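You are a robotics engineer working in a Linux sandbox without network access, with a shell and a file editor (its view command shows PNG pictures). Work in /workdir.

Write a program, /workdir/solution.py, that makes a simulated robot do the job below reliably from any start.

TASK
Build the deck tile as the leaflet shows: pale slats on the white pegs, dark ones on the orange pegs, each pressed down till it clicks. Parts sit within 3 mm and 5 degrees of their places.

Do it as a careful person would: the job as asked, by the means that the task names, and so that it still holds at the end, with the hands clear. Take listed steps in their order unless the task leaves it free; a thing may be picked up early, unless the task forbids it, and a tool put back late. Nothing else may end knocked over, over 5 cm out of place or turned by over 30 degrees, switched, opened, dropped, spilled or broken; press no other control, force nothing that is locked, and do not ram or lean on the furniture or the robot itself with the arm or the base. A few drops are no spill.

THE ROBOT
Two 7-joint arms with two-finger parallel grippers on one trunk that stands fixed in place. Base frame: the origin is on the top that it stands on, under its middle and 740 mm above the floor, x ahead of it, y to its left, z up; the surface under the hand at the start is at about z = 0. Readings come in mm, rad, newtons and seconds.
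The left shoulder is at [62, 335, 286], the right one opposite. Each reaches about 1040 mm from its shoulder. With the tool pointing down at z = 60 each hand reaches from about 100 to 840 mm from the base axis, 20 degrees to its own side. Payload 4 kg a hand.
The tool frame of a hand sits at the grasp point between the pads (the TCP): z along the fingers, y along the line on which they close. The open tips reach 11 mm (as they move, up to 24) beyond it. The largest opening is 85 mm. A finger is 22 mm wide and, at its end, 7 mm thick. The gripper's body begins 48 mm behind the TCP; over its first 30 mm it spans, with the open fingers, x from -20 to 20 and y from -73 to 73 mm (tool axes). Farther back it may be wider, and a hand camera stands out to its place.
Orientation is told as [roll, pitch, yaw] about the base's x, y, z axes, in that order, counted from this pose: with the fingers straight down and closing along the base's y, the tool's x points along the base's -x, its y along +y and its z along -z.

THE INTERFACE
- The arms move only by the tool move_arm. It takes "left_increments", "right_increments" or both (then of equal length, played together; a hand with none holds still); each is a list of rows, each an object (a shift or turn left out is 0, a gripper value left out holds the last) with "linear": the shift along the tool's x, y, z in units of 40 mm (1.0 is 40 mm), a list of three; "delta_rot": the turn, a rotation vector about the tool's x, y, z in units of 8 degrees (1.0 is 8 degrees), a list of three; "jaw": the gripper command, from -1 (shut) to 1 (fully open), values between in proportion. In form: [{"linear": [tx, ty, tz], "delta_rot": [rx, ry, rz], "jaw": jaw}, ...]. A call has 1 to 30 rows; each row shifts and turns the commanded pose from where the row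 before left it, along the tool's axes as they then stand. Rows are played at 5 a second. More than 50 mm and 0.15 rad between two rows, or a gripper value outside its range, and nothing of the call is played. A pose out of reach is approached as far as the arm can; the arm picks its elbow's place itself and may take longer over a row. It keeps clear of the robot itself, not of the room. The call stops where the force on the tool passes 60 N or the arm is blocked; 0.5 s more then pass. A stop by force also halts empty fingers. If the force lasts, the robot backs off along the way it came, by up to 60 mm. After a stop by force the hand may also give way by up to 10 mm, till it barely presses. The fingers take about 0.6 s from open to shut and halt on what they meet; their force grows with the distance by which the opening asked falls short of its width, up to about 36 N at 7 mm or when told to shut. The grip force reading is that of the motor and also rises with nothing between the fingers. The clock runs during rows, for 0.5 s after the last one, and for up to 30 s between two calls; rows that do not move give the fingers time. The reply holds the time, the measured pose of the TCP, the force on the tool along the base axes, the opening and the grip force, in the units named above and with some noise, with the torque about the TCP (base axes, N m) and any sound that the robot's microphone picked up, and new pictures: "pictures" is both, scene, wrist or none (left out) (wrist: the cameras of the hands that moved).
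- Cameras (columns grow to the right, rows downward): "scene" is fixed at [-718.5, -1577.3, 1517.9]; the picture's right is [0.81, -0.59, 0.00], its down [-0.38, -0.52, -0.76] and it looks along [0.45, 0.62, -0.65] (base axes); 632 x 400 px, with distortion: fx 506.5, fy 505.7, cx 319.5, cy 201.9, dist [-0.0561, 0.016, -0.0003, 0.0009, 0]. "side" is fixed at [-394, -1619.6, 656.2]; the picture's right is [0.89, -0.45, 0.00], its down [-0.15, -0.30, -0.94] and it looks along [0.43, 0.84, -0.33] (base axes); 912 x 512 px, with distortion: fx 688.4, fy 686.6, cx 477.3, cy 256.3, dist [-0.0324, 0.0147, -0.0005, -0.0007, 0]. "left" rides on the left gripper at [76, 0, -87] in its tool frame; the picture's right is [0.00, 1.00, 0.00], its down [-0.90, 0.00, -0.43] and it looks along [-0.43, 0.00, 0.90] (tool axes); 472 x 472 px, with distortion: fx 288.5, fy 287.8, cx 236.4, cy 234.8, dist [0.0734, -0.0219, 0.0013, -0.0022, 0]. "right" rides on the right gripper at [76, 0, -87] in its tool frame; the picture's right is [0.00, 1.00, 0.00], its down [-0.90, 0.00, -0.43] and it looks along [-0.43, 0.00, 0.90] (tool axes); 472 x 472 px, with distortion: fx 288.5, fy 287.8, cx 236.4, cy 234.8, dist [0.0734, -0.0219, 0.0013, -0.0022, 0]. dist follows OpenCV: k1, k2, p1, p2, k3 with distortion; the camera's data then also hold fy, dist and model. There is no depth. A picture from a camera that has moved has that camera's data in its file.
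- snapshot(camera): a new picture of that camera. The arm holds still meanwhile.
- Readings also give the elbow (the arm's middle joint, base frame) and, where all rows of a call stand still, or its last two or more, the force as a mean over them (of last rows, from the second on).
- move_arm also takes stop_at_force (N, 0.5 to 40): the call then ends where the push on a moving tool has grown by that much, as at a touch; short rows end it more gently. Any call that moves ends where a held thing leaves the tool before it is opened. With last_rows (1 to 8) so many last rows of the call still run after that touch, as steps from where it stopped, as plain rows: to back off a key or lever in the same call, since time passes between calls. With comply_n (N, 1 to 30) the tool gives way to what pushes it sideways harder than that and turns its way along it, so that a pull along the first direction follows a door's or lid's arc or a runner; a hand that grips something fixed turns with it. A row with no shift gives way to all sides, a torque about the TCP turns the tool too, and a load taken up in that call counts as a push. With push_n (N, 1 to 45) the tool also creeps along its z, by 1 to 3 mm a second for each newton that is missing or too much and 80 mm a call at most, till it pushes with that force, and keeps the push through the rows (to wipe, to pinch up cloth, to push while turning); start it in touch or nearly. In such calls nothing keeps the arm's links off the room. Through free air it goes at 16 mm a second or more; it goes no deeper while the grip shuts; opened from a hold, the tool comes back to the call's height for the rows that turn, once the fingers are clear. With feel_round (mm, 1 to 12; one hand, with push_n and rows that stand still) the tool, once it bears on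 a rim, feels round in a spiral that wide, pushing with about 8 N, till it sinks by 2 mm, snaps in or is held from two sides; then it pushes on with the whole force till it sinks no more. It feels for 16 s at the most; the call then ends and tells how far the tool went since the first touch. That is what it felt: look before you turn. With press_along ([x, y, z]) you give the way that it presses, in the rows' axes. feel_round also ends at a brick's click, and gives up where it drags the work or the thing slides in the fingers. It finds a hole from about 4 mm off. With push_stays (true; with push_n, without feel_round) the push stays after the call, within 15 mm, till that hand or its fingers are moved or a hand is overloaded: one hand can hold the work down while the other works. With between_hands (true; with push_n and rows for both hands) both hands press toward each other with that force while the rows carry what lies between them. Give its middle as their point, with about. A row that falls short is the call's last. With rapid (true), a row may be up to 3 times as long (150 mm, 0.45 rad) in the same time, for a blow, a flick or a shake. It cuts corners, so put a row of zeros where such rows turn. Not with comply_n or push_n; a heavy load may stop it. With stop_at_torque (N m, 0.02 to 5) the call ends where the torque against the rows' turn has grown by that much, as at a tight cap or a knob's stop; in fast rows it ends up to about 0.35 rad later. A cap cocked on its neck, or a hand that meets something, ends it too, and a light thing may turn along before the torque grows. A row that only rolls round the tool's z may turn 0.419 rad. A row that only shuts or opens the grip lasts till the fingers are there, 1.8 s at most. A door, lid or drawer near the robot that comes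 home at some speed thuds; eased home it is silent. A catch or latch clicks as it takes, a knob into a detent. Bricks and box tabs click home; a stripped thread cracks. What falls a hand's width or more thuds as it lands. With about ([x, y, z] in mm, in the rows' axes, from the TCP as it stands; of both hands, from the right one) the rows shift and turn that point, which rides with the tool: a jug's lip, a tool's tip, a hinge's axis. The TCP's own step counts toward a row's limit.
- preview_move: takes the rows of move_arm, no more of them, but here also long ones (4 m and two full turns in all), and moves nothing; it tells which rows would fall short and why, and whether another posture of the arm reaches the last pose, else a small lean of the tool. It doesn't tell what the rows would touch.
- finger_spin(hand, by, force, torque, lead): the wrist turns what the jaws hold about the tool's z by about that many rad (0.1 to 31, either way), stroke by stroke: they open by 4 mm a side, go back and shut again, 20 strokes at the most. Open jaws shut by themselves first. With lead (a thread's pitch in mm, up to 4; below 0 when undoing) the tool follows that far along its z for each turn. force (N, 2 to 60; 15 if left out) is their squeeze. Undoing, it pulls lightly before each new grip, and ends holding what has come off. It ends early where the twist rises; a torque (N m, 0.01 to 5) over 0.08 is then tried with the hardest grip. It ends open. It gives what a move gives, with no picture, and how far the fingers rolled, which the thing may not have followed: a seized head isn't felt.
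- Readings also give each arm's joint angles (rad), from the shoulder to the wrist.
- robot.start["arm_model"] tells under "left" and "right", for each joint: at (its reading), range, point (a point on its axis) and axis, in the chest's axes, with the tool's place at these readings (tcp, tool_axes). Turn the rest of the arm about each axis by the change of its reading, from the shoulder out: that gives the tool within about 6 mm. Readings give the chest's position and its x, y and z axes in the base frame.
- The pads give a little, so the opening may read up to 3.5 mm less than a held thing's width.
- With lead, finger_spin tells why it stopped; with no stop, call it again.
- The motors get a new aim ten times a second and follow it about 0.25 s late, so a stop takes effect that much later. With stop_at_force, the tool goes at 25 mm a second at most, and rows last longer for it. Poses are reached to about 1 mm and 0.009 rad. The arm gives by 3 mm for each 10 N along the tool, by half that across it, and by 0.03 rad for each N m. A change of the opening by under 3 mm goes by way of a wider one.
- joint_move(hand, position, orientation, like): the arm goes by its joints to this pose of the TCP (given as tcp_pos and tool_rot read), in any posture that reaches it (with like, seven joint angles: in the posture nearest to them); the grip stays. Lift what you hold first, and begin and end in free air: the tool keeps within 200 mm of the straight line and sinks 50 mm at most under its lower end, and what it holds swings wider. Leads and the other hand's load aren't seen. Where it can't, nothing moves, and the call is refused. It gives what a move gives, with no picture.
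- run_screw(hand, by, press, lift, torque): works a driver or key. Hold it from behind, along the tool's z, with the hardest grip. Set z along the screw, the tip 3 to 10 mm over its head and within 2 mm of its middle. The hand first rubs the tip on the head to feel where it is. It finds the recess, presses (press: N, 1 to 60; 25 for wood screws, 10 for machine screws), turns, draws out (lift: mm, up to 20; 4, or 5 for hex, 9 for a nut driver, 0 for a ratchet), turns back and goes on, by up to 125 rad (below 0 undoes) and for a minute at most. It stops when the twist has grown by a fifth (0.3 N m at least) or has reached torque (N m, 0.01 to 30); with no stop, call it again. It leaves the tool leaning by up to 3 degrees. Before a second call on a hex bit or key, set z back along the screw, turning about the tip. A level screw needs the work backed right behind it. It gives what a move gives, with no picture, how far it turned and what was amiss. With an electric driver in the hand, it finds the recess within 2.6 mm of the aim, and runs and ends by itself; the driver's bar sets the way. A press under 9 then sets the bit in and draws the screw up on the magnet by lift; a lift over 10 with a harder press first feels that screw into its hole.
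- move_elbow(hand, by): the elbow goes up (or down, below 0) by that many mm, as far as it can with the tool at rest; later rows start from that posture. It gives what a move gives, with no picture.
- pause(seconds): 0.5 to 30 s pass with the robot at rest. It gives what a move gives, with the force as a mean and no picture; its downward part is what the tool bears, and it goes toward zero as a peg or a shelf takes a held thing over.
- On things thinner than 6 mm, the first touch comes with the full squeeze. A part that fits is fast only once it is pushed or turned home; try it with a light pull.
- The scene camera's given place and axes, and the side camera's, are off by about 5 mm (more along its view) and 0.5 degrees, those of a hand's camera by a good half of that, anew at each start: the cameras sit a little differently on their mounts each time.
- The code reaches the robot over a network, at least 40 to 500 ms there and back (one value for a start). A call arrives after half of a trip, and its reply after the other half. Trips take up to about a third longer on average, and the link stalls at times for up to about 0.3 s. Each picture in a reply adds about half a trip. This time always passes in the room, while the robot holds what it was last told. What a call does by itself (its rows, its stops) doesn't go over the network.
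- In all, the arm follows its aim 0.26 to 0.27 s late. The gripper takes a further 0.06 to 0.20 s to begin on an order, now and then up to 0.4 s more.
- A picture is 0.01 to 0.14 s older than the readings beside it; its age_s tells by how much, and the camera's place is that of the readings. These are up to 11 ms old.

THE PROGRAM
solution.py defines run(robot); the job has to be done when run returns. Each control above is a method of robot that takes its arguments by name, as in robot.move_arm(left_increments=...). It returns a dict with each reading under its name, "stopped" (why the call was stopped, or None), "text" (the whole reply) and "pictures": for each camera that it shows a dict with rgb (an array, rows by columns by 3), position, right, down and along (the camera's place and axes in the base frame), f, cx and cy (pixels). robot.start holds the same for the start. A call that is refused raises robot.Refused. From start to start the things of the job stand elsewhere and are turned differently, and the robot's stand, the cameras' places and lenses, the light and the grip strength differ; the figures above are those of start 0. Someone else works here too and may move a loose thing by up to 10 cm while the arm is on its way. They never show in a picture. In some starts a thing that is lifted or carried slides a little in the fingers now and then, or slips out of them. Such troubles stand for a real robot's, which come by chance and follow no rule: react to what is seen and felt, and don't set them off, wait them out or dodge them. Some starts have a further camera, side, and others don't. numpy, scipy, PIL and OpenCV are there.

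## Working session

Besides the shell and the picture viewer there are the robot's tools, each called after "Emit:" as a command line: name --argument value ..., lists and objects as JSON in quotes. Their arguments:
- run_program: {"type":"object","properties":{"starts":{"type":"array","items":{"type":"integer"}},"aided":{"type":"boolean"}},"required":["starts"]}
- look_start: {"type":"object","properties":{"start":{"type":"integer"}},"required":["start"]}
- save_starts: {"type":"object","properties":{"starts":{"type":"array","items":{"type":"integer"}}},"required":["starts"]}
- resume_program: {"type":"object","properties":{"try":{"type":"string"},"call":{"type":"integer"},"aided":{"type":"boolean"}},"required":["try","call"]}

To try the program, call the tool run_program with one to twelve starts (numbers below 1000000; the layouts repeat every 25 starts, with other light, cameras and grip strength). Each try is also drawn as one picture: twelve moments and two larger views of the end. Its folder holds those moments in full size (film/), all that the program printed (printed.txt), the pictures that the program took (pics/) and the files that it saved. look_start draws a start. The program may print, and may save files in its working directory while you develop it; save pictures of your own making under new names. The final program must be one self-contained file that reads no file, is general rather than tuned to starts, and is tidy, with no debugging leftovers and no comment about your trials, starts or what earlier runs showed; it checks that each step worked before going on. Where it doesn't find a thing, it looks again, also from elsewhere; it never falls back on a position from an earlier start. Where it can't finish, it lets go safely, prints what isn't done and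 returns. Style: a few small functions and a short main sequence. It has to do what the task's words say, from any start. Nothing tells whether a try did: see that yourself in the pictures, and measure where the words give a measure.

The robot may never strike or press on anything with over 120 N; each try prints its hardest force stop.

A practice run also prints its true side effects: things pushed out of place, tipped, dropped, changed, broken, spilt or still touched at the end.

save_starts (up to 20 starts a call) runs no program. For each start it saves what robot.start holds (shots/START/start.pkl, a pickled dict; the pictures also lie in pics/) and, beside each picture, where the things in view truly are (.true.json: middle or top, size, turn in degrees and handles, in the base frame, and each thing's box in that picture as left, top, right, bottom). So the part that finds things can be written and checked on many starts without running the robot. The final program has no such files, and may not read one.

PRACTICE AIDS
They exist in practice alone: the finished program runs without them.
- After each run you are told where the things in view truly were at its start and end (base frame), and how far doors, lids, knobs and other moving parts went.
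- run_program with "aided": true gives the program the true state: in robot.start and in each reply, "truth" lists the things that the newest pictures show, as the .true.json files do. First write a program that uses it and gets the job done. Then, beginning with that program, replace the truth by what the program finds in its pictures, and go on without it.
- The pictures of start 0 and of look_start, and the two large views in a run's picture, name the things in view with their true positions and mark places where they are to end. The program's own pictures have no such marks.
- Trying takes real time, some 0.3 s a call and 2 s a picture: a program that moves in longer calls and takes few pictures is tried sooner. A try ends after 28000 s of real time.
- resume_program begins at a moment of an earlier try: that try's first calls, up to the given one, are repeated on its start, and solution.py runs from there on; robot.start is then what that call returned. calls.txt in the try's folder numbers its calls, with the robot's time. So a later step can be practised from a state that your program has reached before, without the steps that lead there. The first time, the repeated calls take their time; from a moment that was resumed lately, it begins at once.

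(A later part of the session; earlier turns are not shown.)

Emit:
run_program --starts '[212,213,214,215,216,217,218,219,221,222,223,224]'

```text
start 212: the program ran to its end; ended at 891 s after 458 calls; force stops 0; side effects: none; picture: runs/021_start212/film.png
truly, at the start (base frame, mm): pale tile slat middle [191.0, 33.0, 8.0], turned 178.0 degrees; pale tile slat middle [162.0, 132.0, 8.0], turned 23.0 degrees; pale tile slat middle [207.0, 326.0, 8.0], turned 90.0 degrees; pale tile slat middle [361.0, 55.0, 8.0], turned 17.0 degrees; pale tile slat middle [538.0, 154.0, 8.0], turned 15.0 degrees; pale tile slat middle [416.0, 327.0, 8.0], turned 176.0 degrees; dark tile slat middle [193.0, -430.0, 8.0], turned -110.0 degrees; dark tile slat middle [219.0, -532.0, 8.0], turned 75.0 degrees; dark tile slat middle [310.0, -688.0, 8.0], turned -18.0 degrees; dark tile slat middle [368.0, -406.0, 8.0], turned -83.0 degrees; dark tile slat middle [491.0, -517.0, 8.0], turned 74.0 degrees; dark tile slat middle [426.0, -654.0, 8.0], turned -20.0 degrees; leaflet middle [645.0, -189.0, 133.0], turned -91.0 degrees; tile grid middle [350.0, -185.0, 9.0], turned -90.0 degrees
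truly, at the end (base frame, mm): pale tile slat middle [374.0, -110.0, 17.0], turned 90.0 degrees; pale tile slat middle [274.0, -261.0, 17.0], turned -90.0 degrees; pale tile slat middle [324.0, -260.0, 17.0], turned 90.0 degrees; pale tile slat middle [424.0, -110.0, 17.0], turned 90.0 degrees; pale tile slat middle [474.0, -110.0, 17.0], turned 90.0 degrees; pale tile slat middle [224.0, -261.0, 17.0], turned 90.0 degrees; dark tile slat middle [274.0, -61.0, 17.0], turned -90.0 degrees; dark tile slat middle [274.0, -111.0, 17.0], turned 90.0 degrees; dark tile slat middle [274.0, -161.0, 17.0], turned 90.0 degrees; dark tile slat middle [424.0, -260.0, 17.0], turned -90.0 degrees; dark tile slat middle [424.0, -310.0, 17.0], turned 90.0 degrees; dark tile slat middle [424.0, -210.0, 17.0], turned -90.0 degrees
Done: all 12 slats are clicked home.

start 213: the program ran to its end; ended at 743 s after 398 calls; force stops 0; side effects: none; picture: runs/021_start213/film.png
truly, at the start (base frame, mm): pale tile slat middle [254.0, 141.0, 8.0], turned 167.0 degrees; pale tile slat middle [257.0, 249.0, 8.0], turned -1.0 degrees; pale tile slat middle [413.0, 396.0, 8.0], turned -72.0 degrees; pale tile slat middle [424.0, 140.0, 8.0], turned 2.0 degrees; pale tile slat middle [486.0, 212.0, 8.0], turned -3.0 degrees; pale tile slat middle [571.0, 340.0, 8.0], turned 91.0 degrees; dark tile slat middle [457.0, -604.0, 8.0], turned 42.0 degrees; dark tile slat middle [176.0, -411.0, 8.0], turned -87.0 degrees; dark tile slat middle [127.0, -567.0, 8.0], turned -45.0 degrees; dark tile slat middle [230.0, -319.0, 8.0], turned 85.0 degrees; dark tile slat middle [443.0, -305.0, 8.0], turned -85.0 degrees; dark tile slat middle [541.0, -446.0, 8.0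], turned 159.0 degrees; leaflet middle [639.0, -65.0, 133.0], turned -90.0 degrees; tile grid middle [350.0, -85.0, 9.0], turned -90.0 degrees
truly, at the end (base frame, mm): pale tile slat middle [476.0, -10.0, 17.0], turned 90.0 degrees; pale tile slat middle [376.0, -10.0, 17.0], turned -90.0 degrees; pale tile slat middle [276.0, -160.0, 17.0], turned -90.0 degrees; pale tile slat middle [426.0, -10.0, 17.0], turned 90.0 degrees; pale tile slat middle [326.0, -160.0, 17.0], turned -90.0 degrees; pale tile slat middle [226.0, -160.0, 17.0], turned 90.0 degrees; dark tile slat middle [276.0, -10.0, 17.0], turned 90.0 degrees; dark tile slat middle [276.0, -60.0, 17.0], turned -90.0 degrees; dark tile slat middle [276.0, 40.0, 17.0], turned -90.0 degrees; dark tile slat middle [426.0, -160.0, 17.0], turned 90.0 degrees; dark tile slat middle [426.0, -210.0, 17.0], turned -90.0 degrees; dark tile slat middle [426.0, -110.0, 17.0], turned 90.0 degrees
Slat 6: the slat is not between the fingers.
Done: all 12 slats are clicked home.

start 214: the program ran to its end; ended at 738 s after 390 calls; force stops 0; side effects: none; picture: runs/021_start214/film.png
truly, at the start (base frame, mm): pale tile slat middle [222.0, 449.0, 8.0], turned 12.0 degrees; pale tile slat middle [278.0, 554.0, 8.0], turned -6.0 degrees; pale tile slat middle [164.0, 684.0, 8.0], turned 65.0 degrees; pale tile slat middle [435.0, 440.0, 8.0], turned -6.0 degrees; pale tile slat middle [560.0, 565.0, 8.0], turned 90.0 degrees; pale tile slat middle [446.0, 565.0, 8.0], turned 112.0 degrees; dark tile slat middle [196.0, -29.0, 8.0], turned -104.0 degrees; dark tile slat middle [350.0, -116.0, 8.0], turned -83.0 degrees; dark tile slat middle [169.0, -215.0, 8.0], turned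 -130.0 degrees; dark tile slat middle [480.0, -33.0, 8.0], turned 96.0 degrees; dark tile slat middle [528.0, -181.0, 8.0], turned -17.0 degrees; dark tile slat middle [344.0, -282.0, 8.0], turned 16.0 degrees; tile grid middle [350.0, 215.0, 9.0], turned -90.0 degrees; leaflet middle [644.0, 249.0, 133.0], turned -90.0 degrees
truly, at the end (base frame, mm): pale tile slat middle [224.0, 139.0, 17.0], turned 90.0 degrees; pale tile slat middle [274.0, 139.0, 17.0], turned -90.0 degrees; pale tile slat middle [324.0, 140.0, 17.0], turned 90.0 degrees; pale tile slat middle [424.0, 290.0, 17.0], turned -90.0 degrees; pale tile slat middle [374.0, 290.0, 17.0], turned 90.0 degrees; pale tile slat middle [474.0, 290.0, 17.0], turned 90.0 degrees; dark tile slat middle [424.0, 190.0, 17.0], turned -90.0 degrees; dark tile slat middle [424.0, 90.0, 17.0], turned -90.0 degrees; dark tile slat middle [274.0, 289.0, 17.0], turned -90.0 degrees; dark tile slat middle [424.0, 140.0, 17.0], turned 90.0 degrees; dark tile slat middle [274.0, 339.0, 17.0], turned 90.0 degrees; dark tile slat middle [274.0, 239.0, 17.0], turned 90.0 degrees; long side slat middle [378.0, -775.0, 31.0], turned -90.0 degrees; long side slat middle [326.0, -775.0, 31.0], turned -90.0 degrees; long side slat middle [274.0, -775.0, 31.0], turned -90.0 degrees; handle bar middle [460.0, -775.0, 9.0], turned -89.0 degrees
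Slat 10: the left arm did not get through: out of reach.
Done: all 12 slats are clicked home.

start 215: the program ran to its end; ended at 791 s after 432 calls; force stops 0; side effects: none; picture: runs/021_start215/film.png
truly, at the start (base frame, mm): pale tile slat middle [154.0, 445.0, 8.0], turned -15.0 degrees; pale tile slat middle [248.0, 524.0, 8.0], turned -2.0 degrees; pale tile slat middle [248.0, 646.0, 8.0], turned 38.0 degrees; pale tile slat middle [351.0, 441.0, 8.0], turned -18.0 degrees; pale tile slat middle [436.0, 547.0, 8.0], turned 9.0 degrees; pale tile slat middle [416.0, 702.0, 8.0], turned 160.0 degrees; dark tile slat middle [136.0, -60.0, 8.0], turned -103.0 degrees; dark tile slat middle [353.0, -141.0, 8.0], turned -115.0 degrees; dark tile slat middle [111.0, -193.0, 8.0], turned 92.0 degrees; dark tile slat middle [428.0, -4.0, 8.0], turned 79.0 degrees; dark tile slat middle [433.0, -285.0, 8.0], turned 117.0 degrees; dark tile slat middle [561.0, -156.0, 8.0], turned -100.0 degrees; tile grid middle [350.0, 215.0, 9.0], turned -90.0 degrees; leaflet middle [640.0, 237.0, 133.0], turned -91.0 degrees
truly, at the end (base frame, mm): pale tile slat middle [225.0, 140.0, 17.0], turned -90.0 degrees; pale tile slat middle [375.0, 290.0, 17.0], turned -90.0 degrees; pale tile slat middle [325.0, 140.0, 17.0], turned 90.0 degrees; pale tile slat middle [425.0, 290.0, 17.0], turned -90.0 degrees; pale tile slat middle [475.0, 290.0, 17.0], turned 90.0 degrees; pale tile slat middle [275.0, 140.0, 17.0], turned 90.0 degrees; dark tile slat middle [275.0, 290.0, 17.0], turned -90.0 degrees; dark tile slat middle [425.0, 190.0, 17.0], turned -90.0 degrees; dark tile slat middle [275.0, 340.0, 17.0], turned 90.0 degrees; dark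 tile slat middle [425.0, 140.0, 17.0], turned 90.0 degrees; dark tile slat middle [275.0, 240.0, 17.0], turned 90.0 degrees; dark tile slat middle [425.0, 90.0, 17.0], turned -90.0 degrees; long side slat middle [378.0, -775.0, 31.0], turned -90.0 degrees; long side slat middle [326.0, -775.0, 31.0], turned -90.0 degrees; long side slat middle [274.0, -775.0, 31.0], turned -90.0 degrees; handle bar middle [460.0, -775.0, 9.0], turned -89.0 degrees
Slat 1: the slat slipped out of the fingers.
Slat 8: the slat slipped out of the fingers.
Done: all 12 slats are clicked home.

start 216: the program ran to its end; ended at 830 s after 435 calls; force stops 0; side effects: none; picture: runs/021_start216/film.png
truly, at the start (base frame, mm): pale tile slat middle [376.0, 351.0, 8.0], turned 156.0 degrees; pale tile slat middle [200.0, 117.0, 8.0], turned 152.0 degrees; pale tile slat middle [213.0, 331.0, 8.0], turned 69.0 degrees; pale tile slat middle [370.0, 92.0, 8.0], turned 4.0 degrees; pale tile slat middle [410.0, 170.0, 8.0], turned 3.0 degrees; pale tile slat middle [430.0, 248.0, 8.0], turned 5.0 degrees; dark tile slat middle [193.0, -336.0, 8.0], turned 94.0 degrees; dark tile slat middle [161.0, -476.0, 8.0], turned 76.0 degrees; dark tile slat middle [291.0, -604.0, 8.0], turned 176.0 degrees; dark tile slat middle [390.0, -360.0, 8.0], turned -87.0 degrees; dark tile slat middle [382.0, -453.0, 8.0], turned -98.0 degrees; dark tile slat middle [432.0, -608.0, 8.0], turned -12.0 degrees; leaflet middle [589.0, -120.0, 133.0], turned -92.0 degrees; tile grid middle [300.0, -135.0, 9.0], turned -90.0 degrees
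truly, at the end (base frame, mm): pale tile slat middle [175.0, -210.0, 17.0], turned 90.0 degrees; pale tile slat middle [225.0, -210.0, 17.0], turned 90.0 degrees; pale tile slat middle [275.0, -210.0, 17.0], turned 90.0 degrees; pale tile slat middle [375.0, -60.0, 17.0], turned 90.0 degrees; pale tile slat middle [425.0, -60.0, 17.0], turned 90.0 degrees; pale tile slat middle [325.0, -60.0, 17.0], turned -90.0 degrees; dark tile slat middle [375.0, -260.0, 17.0], turned 90.0 degrees; dark tile slat middle [225.0, -10.0, 17.0], turned 90.0 degrees; dark tile slat middle [225.0, -60.0, 17.0], turned 90.0 degrees; dark tile slat middle [375.0, -210.0, 17.0], turned -90.0 degrees; dark tile slat middle [375.0, -160.0, 17.0], turned -90.0 degrees; dark tile slat middle [225.0, -110.0, 17.0], turned 90.0 degrees
Slat 11: the slat slipped out of the fingers.
Slat 11: the slat slipped out of the fingers.
Done: all 12 slats are clicked home.

start 217: the program ran to its end; ended at 741 s after 417 calls; force stops 0; side effects: none; picture: runs/021_start217/film.png
truly, at the start (base frame, mm): pale tile slat middle [294.0, 146.0, 8.0], turned 13.0 degrees; pale tile slat middle [227.0, 244.0, 8.0], turned -19.0 degrees; pale tile slat middle [243.0, 345.0, 8.0], turned -178.0 degrees; pale tile slat middle [495.0, 166.0, 8.0], turned -5.0 degrees; pale tile slat middle [450.0, 232.0, 8.0], turned 1.0 degrees; pale tile slat middle [458.0, 378.0, 8.0], turned -129.0 degrees; dark tile slat middle [248.0, -310.0, 8.0], turned -95.0 degrees; dark tile slat middle [174.0, -430.0, 8.0], turned 65.0 degrees; dark tile slat middle [200.0, -563.0, 8.0], turned 89.0 degrees; dark tile slat middle [424.0, -308.0, 8.0], turned -79.0 degrees; dark tile slat middle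 [518.0, -394.0, 8.0], turned -87.0 degrees; dark tile slat middle [478.0, -554.0, 8.0], turned 28.0 degrees; leaflet middle [636.0, -85.0, 133.0], turned -90.0 degrees; tile grid middle [350.0, -85.0, 9.0], turned -90.0 degrees
truly, at the end (base frame, mm): pale tile slat middle [424.0, -10.0, 17.0], turned 90.0 degrees; pale tile slat middle [224.0, -160.0, 17.0], turned -90.0 degrees; pale tile slat middle [324.0, -160.0, 17.0], turned -90.0 degrees; pale tile slat middle [274.0, -160.0, 17.0], turned -90.0 degrees; pale tile slat middle [374.0, -10.0, 17.0], turned 90.0 degrees; pale tile slat middle [474.0, -10.0, 17.0], turned -90.0 degrees; dark tile slat middle [424.0, -110.0, 17.0], turned -90.0 degrees; dark tile slat middle [274.0, 40.0, 17.0], turned 90.0 degrees; dark tile slat middle [274.0, -10.0, 17.0], turned 90.0 degrees; dark tile slat middle [424.0, -160.0, 17.0], turned -90.0 degrees; dark tile slat middle [425.0, -210.0, 17.0], turned -90.0 degrees; dark tile slat middle [274.0, -60.0, 17.0], turned 90.0 degrees
Slat 3: the slat is not between the fingers.
Done: all 12 slats are clicked home.

start 218: the program ran to its end; ended at 958 s after 483 calls; force stops 0; side effects: none; picture: runs/021_start218/film.png
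truly, at the start (base frame, mm): pale tile slat middle [270.0, 350.0, 8.0], turned -6.0 degrees; pale tile slat middle [251.0, 422.0, 8.0], turned -2.0 degrees; pale tile slat middle [139.0, 528.0, 8.0], turned -91.0 degrees; pale tile slat middle [454.0, 368.0, 8.0], turned -2.0 degrees; pale tile slat middle [459.0, 449.0, 8.0], turned 7.0 degrees; pale tile slat middle [410.0, 565.0, 8.0], turned 8.0 degrees; dark tile slat middle [193.0, -120.0, 8.0], turned -99.0 degrees; dark tile slat middle [174.0, -198.0, 8.0], turned -84.0 degrees; dark tile slat middle [217.0, -353.0, 8.0], turned 155.0 degrees; dark tile slat middle [359.0, -107.0, 8.0], turned -92.0 degrees; dark tile slat middle [432.0, -182.0, 8.0], turned 84.0 degrees; dark tile slat middle [407.0, -388.0, 8.0], turned -36.0 degrees; tile grid middle [350.0, 115.0, 9.0], turned -90.0 degrees; leaflet middle [639.0, 102.0, 133.0], turned -87.0 degrees
truly, at the end (base frame, mm): pale tile slat middle [274.0, 40.0, 17.0], turned -90.0 degrees; pale tile slat middle [324.0, 40.0, 17.0], turned -90.0 degrees; pale tile slat middle [224.0, 40.0, 17.0], turned -90.0 degrees; pale tile slat middle [374.0, 190.0, 17.0], turned -90.0 degrees; pale tile slat middle [424.0, 190.0, 17.0], turned 90.0 degrees; pale tile slat middle [474.0, 190.0, 17.0], turned 90.0 degrees; dark tile slat middle [424.0, 90.0, 17.0], turned -90.0 degrees; dark tile slat middle [274.0, 190.0, 17.0], turned -90.0 degrees; dark tile slat middle [274.0, 240.0, 17.0], turned 90.0 degrees; dark tile slat middle [424.0, 40.0, 17.0], turned -90.0 degrees; dark tile slat middle [424.0, -10.0, 17.0], turned -90.0 degrees; dark tile slat middle [274.0, 140.0, 17.0], turned -90.0 degrees
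Slat 1: the slat is not between the fingers.
Slat 8: the slat slipped out of the fingers.
Slat 8: the slat slipped out of the fingers.
Slat 8: the slat lay upside down.
Done: all 12 slats are clicked home.

start 219: the program ran to its end; ended at 705 s after 385 calls; force stops 0; side effects: none; picture: runs/021_start219/film.png
truly, at the start (base frame, mm): pale tile slat middle [89.0, 236.0, 8.0], turned -179.0 degrees; pale tile slat middle [256.0, 45.0, 8.0], turned -5.0 degrees; pale tile slat middle [332.0, 345.0, 8.0], turned 7.0 degrees; pale tile slat middle [442.0, 67.0, 8.0], turned 2.0 degrees; pale tile slat middle [497.0, 143.0, 8.0], turned 4.0 degrees; pale tile slat middle [361.0, 230.0, 8.0], turned 11.0 degrees; dark tile slat middle [236.0, -441.0, 8.0], turned 86.0 degrees; dark tile slat middle [304.0, -581.0, 8.0], turned 8.0 degrees; dark tile slat middle [136.0, -605.0, 8.0], turned -158.0 degrees; dark tile slat middle [459.0, -407.0, 8.0], turned -80.0 degrees; dark tile slat middle [424.0, -482.0, 8.0], turned -91.0 degrees; dark tile slat middle [441.0, -575.0, 8.0], turned -90.0 degrees; leaflet middle [648.0, -166.0, 133.0], turned -91.0 degrees; tile grid middle [350.0, -185.0, 9.0], turned -90.0 degrees
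truly, at the end (base frame, mm): pale tile slat middle [325.0, -260.0, 17.0], turned 90.0 degrees; pale tile slat middle [475.0, -110.0, 17.0], turned -90.0 degrees; pale tile slat middle [225.0, -260.0, 17.0], turned -90.0 degrees; pale tile slat middle [425.0, -110.0, 17.0], turned 90.0 degrees; pale tile slat middle [375.0, -110.0, 17.0], turned 90.0 degrees; pale tile slat middle [275.0, -260.0, 17.0], turned -90.0 degrees; dark tile slat middle [275.0, -60.0, 17.0], turned 90.0 degrees; dark tile slat middle [275.0, -160.0, 17.0], turned 90.0 degrees; dark tile slat middle [275.0, -110.0, 17.0], turned -90.0 degrees; dark tile slat middle [425.0, -260.0, 17.0], turned -90.0 degrees; dark tile slat middle [425.0, -310.0, 17.0], turned -90.0 degrees; dark tile slat middle [425.0, -210.0, 17.0], turned -90.0 degrees
Slat 3: the slat is not between the fingers.
Done: all 12 slats are clicked home.

start 221: the program ran to its end; ended at 744 s after 386 calls; force stops 0; side effects: none; picture: runs/021_start221/film.png
truly, at the start (base frame, mm): pale tile slat middle [241.0, 149.0, 8.0], turned -9.0 degrees; pale tile slat middle [156.0, 239.0, 8.0], turned 170.0 degrees; pale tile slat middle [288.0, 345.0, 8.0], turned -174.0 degrees; pale tile slat middle [431.0, 149.0, 8.0], turned 15.0 degrees; pale tile slat middle [403.0, 246.0, 8.0], turned -1.0 degrees; pale tile slat middle [535.0, 320.0, 8.0], turned 76.0 degrees; dark tile slat middle [234.0, -317.0, 8.0], turned 76.0 degrees; dark tile slat middle [188.0, -398.0, 8.0], turned -89.0 degrees; dark tile slat middle [193.0, -517.0, 8.0], turned -134.0 degrees; dark tile slat middle [414.0, -310.0, 8.0], turned -102.0 degrees; dark tile slat middle [374.0, -450.0, 8.0], turned 3.0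 degrees; dark tile slat middle [506.0, -459.0, 8.0], turned 12.0 degrees; leaflet middle [636.0, -85.0, 133.0], turned -90.0 degrees; tile grid middle [350.0, -85.0, 9.0], turned -90.0 degrees
truly, at the end (base frame, mm): pale tile slat middle [276.0, -160.0, 17.0], turned -90.0 degrees; pale tile slat middle [326.0, -160.0, 17.0], turned 90.0 degrees; pale tile slat middle [226.0, -160.0, 17.0], turned 90.0 degrees; pale tile slat middle [426.0, -10.0, 17.0], turned 90.0 degrees; pale tile slat middle [376.0, -10.0, 17.0], turned -90.0 degrees; pale tile slat middle [476.0, -9.0, 17.0], turned 90.0 degrees; dark tile slat middle [276.0, -10.0, 17.0], turned 90.0 degrees; dark tile slat middle [276.0, -60.0, 17.0], turned -90.0 degrees; dark tile slat middle [276.0, 40.0, 17.0], turned -90.0 degrees; dark tile slat middle [426.0, -160.0, 17.0], turned -90.0 degrees; dark tile slat middle [426.0, -210.0, 17.0], turned 90.0 degrees; dark tile slat middle [426.0, -110.0, 17.0], turned 90.0 degrees
Slat 5: the slat is not between the fingers.
Done: all 12 slats are clicked home.

start 222: the program ran to its end; ended at 739 s after 383 calls; force stops 0; side effects: none; picture: runs/021_start222/film.png
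truly, at the start (base frame, mm): pale tile slat middle [151.0, 247.0, 8.0], turned -4.0 degrees; pale tile slat middle [208.0, 317.0, 8.0], turned 5.0 degrees; pale tile slat middle [249.0, 452.0, 8.0], turned -77.0 degrees; pale tile slat middle [440.0, 247.0, 8.0], turned -7.0 degrees; pale tile slat middle [439.0, 339.0, 8.0], turned 15.0 degrees; pale tile slat middle [438.0, 464.0, 8.0], turned 174.0 degrees; dark tile slat middle [151.0, -203.0, 8.0], turned -107.0 degrees; dark tile slat middle [266.0, -291.0, 8.0], turned -85.0 degrees; dark tile slat middle [341.0, -427.0, 8.0], turned 86.0 degrees; dark tile slat middle [409.0, -202.0, 8.0], turned -88.0 degrees; dark tile slat middle [531.0, -289.0, 8.0], turned -78.0 degrees; dark tile slat middle [566.0, -460.0, 8.0], turned -165.0 degrees; leaflet middle [638.0, 39.0, 133.0], turned -88.0 degrees; tile grid middle [350.0, 15.0, 9.0], turned -90.0 degrees
truly, at the end (base frame, mm): pale tile slat middle [225.0, -59.0, 17.0], turned 90.0 degrees; pale tile slat middle [275.0, -59.0, 17.0], turned 90.0 degrees; pale tile slat middle [325.0, -59.0, 17.0], turned -90.0 degrees; pale tile slat middle [425.0, 91.0, 17.0], turned -90.0 degrees; pale tile slat middle [475.0, 91.0, 17.0], turned 90.0 degrees; pale tile slat middle [375.0, 91.0, 17.0], turned 90.0 degrees; dark tile slat middle [425.0, -9.0, 17.0], turned -90.0 degrees; dark tile slat middle [425.0, -109.0, 17.0], turned -90.0 degrees; dark tile slat middle [275.0, 91.0, 17.0], turned 90.0 degrees; dark tile slat middle [425.0, -59.0, 17.0], turned -90.0 degrees; dark tile slat middle [275.0, 141.0, 17.0], turned -90.0 degrees; dark tile slat middle [275.0, 41.0, 17.0], turned -90.0 degrees
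Done: all 12 slats are clicked home.

start 223: the program ran to its end; ended at 751 s after 385 calls; force stops 0; side effects: none; picture: runs/021_start223/film.png
truly, at the start (base frame, mm): pale tile slat middle [210.0, 415.0, 8.0], turned 1.0 degrees; pale tile slat middle [173.0, 502.0, 8.0], turned -156.0 degrees; pale tile slat middle [145.0, 657.0, 8.0], turned 119.0 degrees; pale tile slat middle [504.0, 641.0, 8.0], turned -92.0 degrees; pale tile slat middle [416.0, 504.0, 8.0], turned 6.0 degrees; pale tile slat middle [335.0, 698.0, 8.0], turned 67.0 degrees; dark tile slat middle [222.0, -18.0, 8.0], turned -95.0 degrees; dark tile slat middle [246.0, -124.0, 8.0], turned -96.0 degrees; dark tile slat middle [304.0, -289.0, 8.0], turned -178.0 degrees; dark tile slat middle [439.0, -17.0, 8.0], turned -98.0 degrees; dark tile slat middle [458.0, -92.0, 8.0], turned -93.0 degrees; dark tile slat middle [488.0, -223.0, 8.0], turned -31.0 degrees; tile grid middle [350.0, 215.0, 9.0], turned -90.0 degrees; leaflet middle [636.0, 215.0, 133.0], turned -90.0 degrees
truly, at the end (base frame, mm): pale tile slat middle [324.0, 140.0, 17.0], turned 90.0 degrees; pale tile slat middle [224.0, 140.0, 17.0], turned -90.0 degrees; pale tile slat middle [274.0, 140.0, 17.0], turned 90.0 degrees; pale tile slat middle [474.0, 290.0, 17.0], turned -90.0 degrees; pale tile slat middle [424.0, 290.0, 17.0], turned 90.0 degrees; pale tile slat middle [374.0, 290.0, 17.0], turned 90.0 degrees; dark tile slat middle [424.0, 190.0, 17.0], turned -90.0 degrees; dark tile slat middle [274.0, 290.0, 17.0], turned -90.0 degrees; dark tile slat middle [274.0, 240.0, 17.0], turned -90.0 degrees; dark tile slat middle [424.0, 140.0, 17.0], turned -90.0 degrees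; dark tile slat middle [424.0, 90.0, 17.0], turned -90.0 degrees; dark tile slat middle [274.0, 340.0, 17.0], turned -90.0 degrees; long side slat middle [378.0, -775.0, 31.0], turned -90.0 degrees; long side slat middle [326.0, -775.0, 31.0], turned -90.0 degrees; long side slat middle [274.0, -775.0, 31.0], turned -90.0 degrees; handle bar middle [460.0, -775.0, 9.0], turned -89.0 degrees
Slat 6: the slat slipped out of the fingers.
Done: all 12 slats are clicked home.

start 224: the program ran to its end; ended at 867 s after 394 calls; force stops 0; side effects: none; picture: runs/021_start224/film.png
truly, at the start (base frame, mm): pale tile slat middle [144.0, 52.0, 8.0], turned 168.0 degrees; pale tile slat middle [354.0, 58.0, 8.0], turned 161.0 degrees; pale tile slat middle [52.0, 210.0, 8.0], turned 178.0 degrees; pale tile slat middle [481.0, 90.0, 8.0], turned -96.0 degrees; pale tile slat middle [382.0, 324.0, 8.0], turned -146.0 degrees; pale tile slat middle [621.0, 167.0, 8.0], turned -106.0 degrees; dark tile slat middle [229.0, -406.0, 8.0], turned -89.0 degrees; dark tile slat middle [152.0, -472.0, 8.0], turned -85.0 degrees; dark tile slat middle [264.0, -648.0, 8.0], turned -93.0 degrees; dark tile slat middle [416.0, -413.0, 8.0], turned -73.0 degrees; dark tile slat middle [445.0, -514.0, 8.0], turned -89.0 degrees; dark tile slat middle [525.0, -676.0, 8.0], turned 108.0 degrees; leaflet middle [639.0, -213.0, 133.0], turned -88.0 degrees; tile grid middle [350.0, -185.0, 9.0], turned -90.0 degrees
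truly, at the end (base frame, mm): pale tile slat middle [375.0, -111.0, 17.0], turned 90.0 degrees; pale tile slat middle [425.0, -110.0, 17.0], turned 90.0 degrees; pale tile slat middle [326.0, -261.0, 17.0], turned 90.0 degrees; pale tile slat middle [276.0, -261.0, 17.0], turned -90.0 degrees; pale tile slat middle [226.0, -261.0, 17.0], turned -90.0 degrees; pale tile slat middle [475.0, -110.0, 17.0], turned -90.0 degrees; dark tile slat middle [275.0, -111.0, 17.0], turned -90.0 degrees; dark tile slat middle [426.0, -210.0, 17.0], turned -89.0 degrees; dark tile slat middle [276.0, -161.0, 17.0], turned -90.0 degrees; dark tile slat middle [275.0, -61.0, 17.0], turned -90.0 degrees; dark tile slat middle [426.0, -260.0, 17.0], turned -90.0 degrees; dark tile slat middle [426.0, -310.0, 17.0], turned 90.0 degrees
Trying another viewpoint: the left arm has no clear way to [-270.  570.  299.].
Done: all 12 slats are clicked home.
```

Emit:
run_program --starts '[220]'

```text
start 220: the program ran to its end; ended at 904 s after 427 calls; force stops 0; side effects: none; picture: runs/022_start220/film.png
truly, at the start (base frame, mm): pale tile slat middle [275.0, 449.0, 8.0], turned -8.0 degrees; pale tile slat middle [283.0, 531.0, 8.0], turned 0.0 degrees; pale tile slat middle [131.0, 611.0, 8.0], turned -121.0 degrees; pale tile slat middle [444.0, 460.0, 8.0], turned 1.0 degrees; pale tile slat middle [472.0, 539.0, 8.0], turned 6.0 degrees; pale tile slat middle [350.0, 691.0, 8.0], turned -149.0 degrees; dark tile slat middle [247.0, -9.0, 8.0], turned -90.0 degrees; dark tile slat middle [255.0, -87.0, 8.0], turned -82.0 degrees; dark tile slat middle [94.0, -160.0, 8.0], turned 171.0 degrees; dark tile slat middle [431.0, -14.0, 8.0],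 turned -106.0 degrees; dark tile slat middle [525.0, -112.0, 8.0], turned -79.0 degrees; dark tile slat middle [485.0, -237.0, 8.0], turned 63.0 degrees; tile grid middle [350.0, 215.0, 9.0], turned -90.0 degrees; leaflet middle [635.0, 201.0, 133.0], turned -90.0 degrees
truly, at the end (base frame, mm): pale tile slat middle [224.0, 140.0, 17.0], turned -90.0 degrees; pale tile slat middle [374.0, 290.0, 17.0], turned -90.0 degrees; pale tile slat middle [324.0, 140.0, 17.0], turned -90.0 degrees; pale tile slat middle [424.0, 290.0, 17.0], turned 90.0 degrees; pale tile slat middle [474.0, 290.0, 17.0], turned 90.0 degrees; pale tile slat middle [274.0, 140.0, 17.0], turned -90.0 degrees; dark tile slat middle [424.0, 190.0, 17.0], turned -90.0 degrees; dark tile slat middle [274.0, 290.0, 17.0], turned -90.0 degrees; dark tile slat middle [274.0, 340.0, 17.0], turned 90.0 degrees; dark tile slat middle [424.0, 140.0, 17.0], turned -90.0 degrees; dark tile slat middle [424.0, 90.0, 17.0], turned -90.0 degrees; dark tile slat middle [274.0, 240.0, 17.0], turned 90.0 degrees; long side slat middle [378.0, -775.0, 31.0], turned -90.0 degrees; long side slat middle [326.0, -775.0, 31.0], turned -90.0 degrees; long side slat middle [274.0, -775.0, 31.0], turned -90.0 degrees; handle bar middle [460.0, -775.0, 9.0], turned -89.0 degrees
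Done: all 12 slats are clicked home.
```

```bash
cd /workdir && cmp solution.py solution_v3.py && echo same; cat runs/02[012]_*/printed.txt | sed 's/^Slat [0-9]*: //' | sort | uniq -c; grep -l slipped runs/02[012]_*/printed.txt | wc -l; grep -nE 'open\(|truth|pickle|^import|^from' solution.py
```

```text
same
     25 Done: all 12 slats are clicked home.
      1 Trying another viewpoint: the left arm has no clear way to [-270.  570.  299.].
      1 the left arm did not get through: out of reach.
      1 the slat is no longer where it was.
      8 the slat is not between the fingers.
      1 the slat lay upside down.
     15 the slat slipped out of the fingers.
8
8:import itertools
9:from collections import namedtuple
10:from dataclasses import dataclass
12:import cv2
13:import numpy as np
14:from scipy.optimize import least_squares
15:from scipy.spatial.distance import cdist
16:from scipy.spatial.transform import Rotation
```

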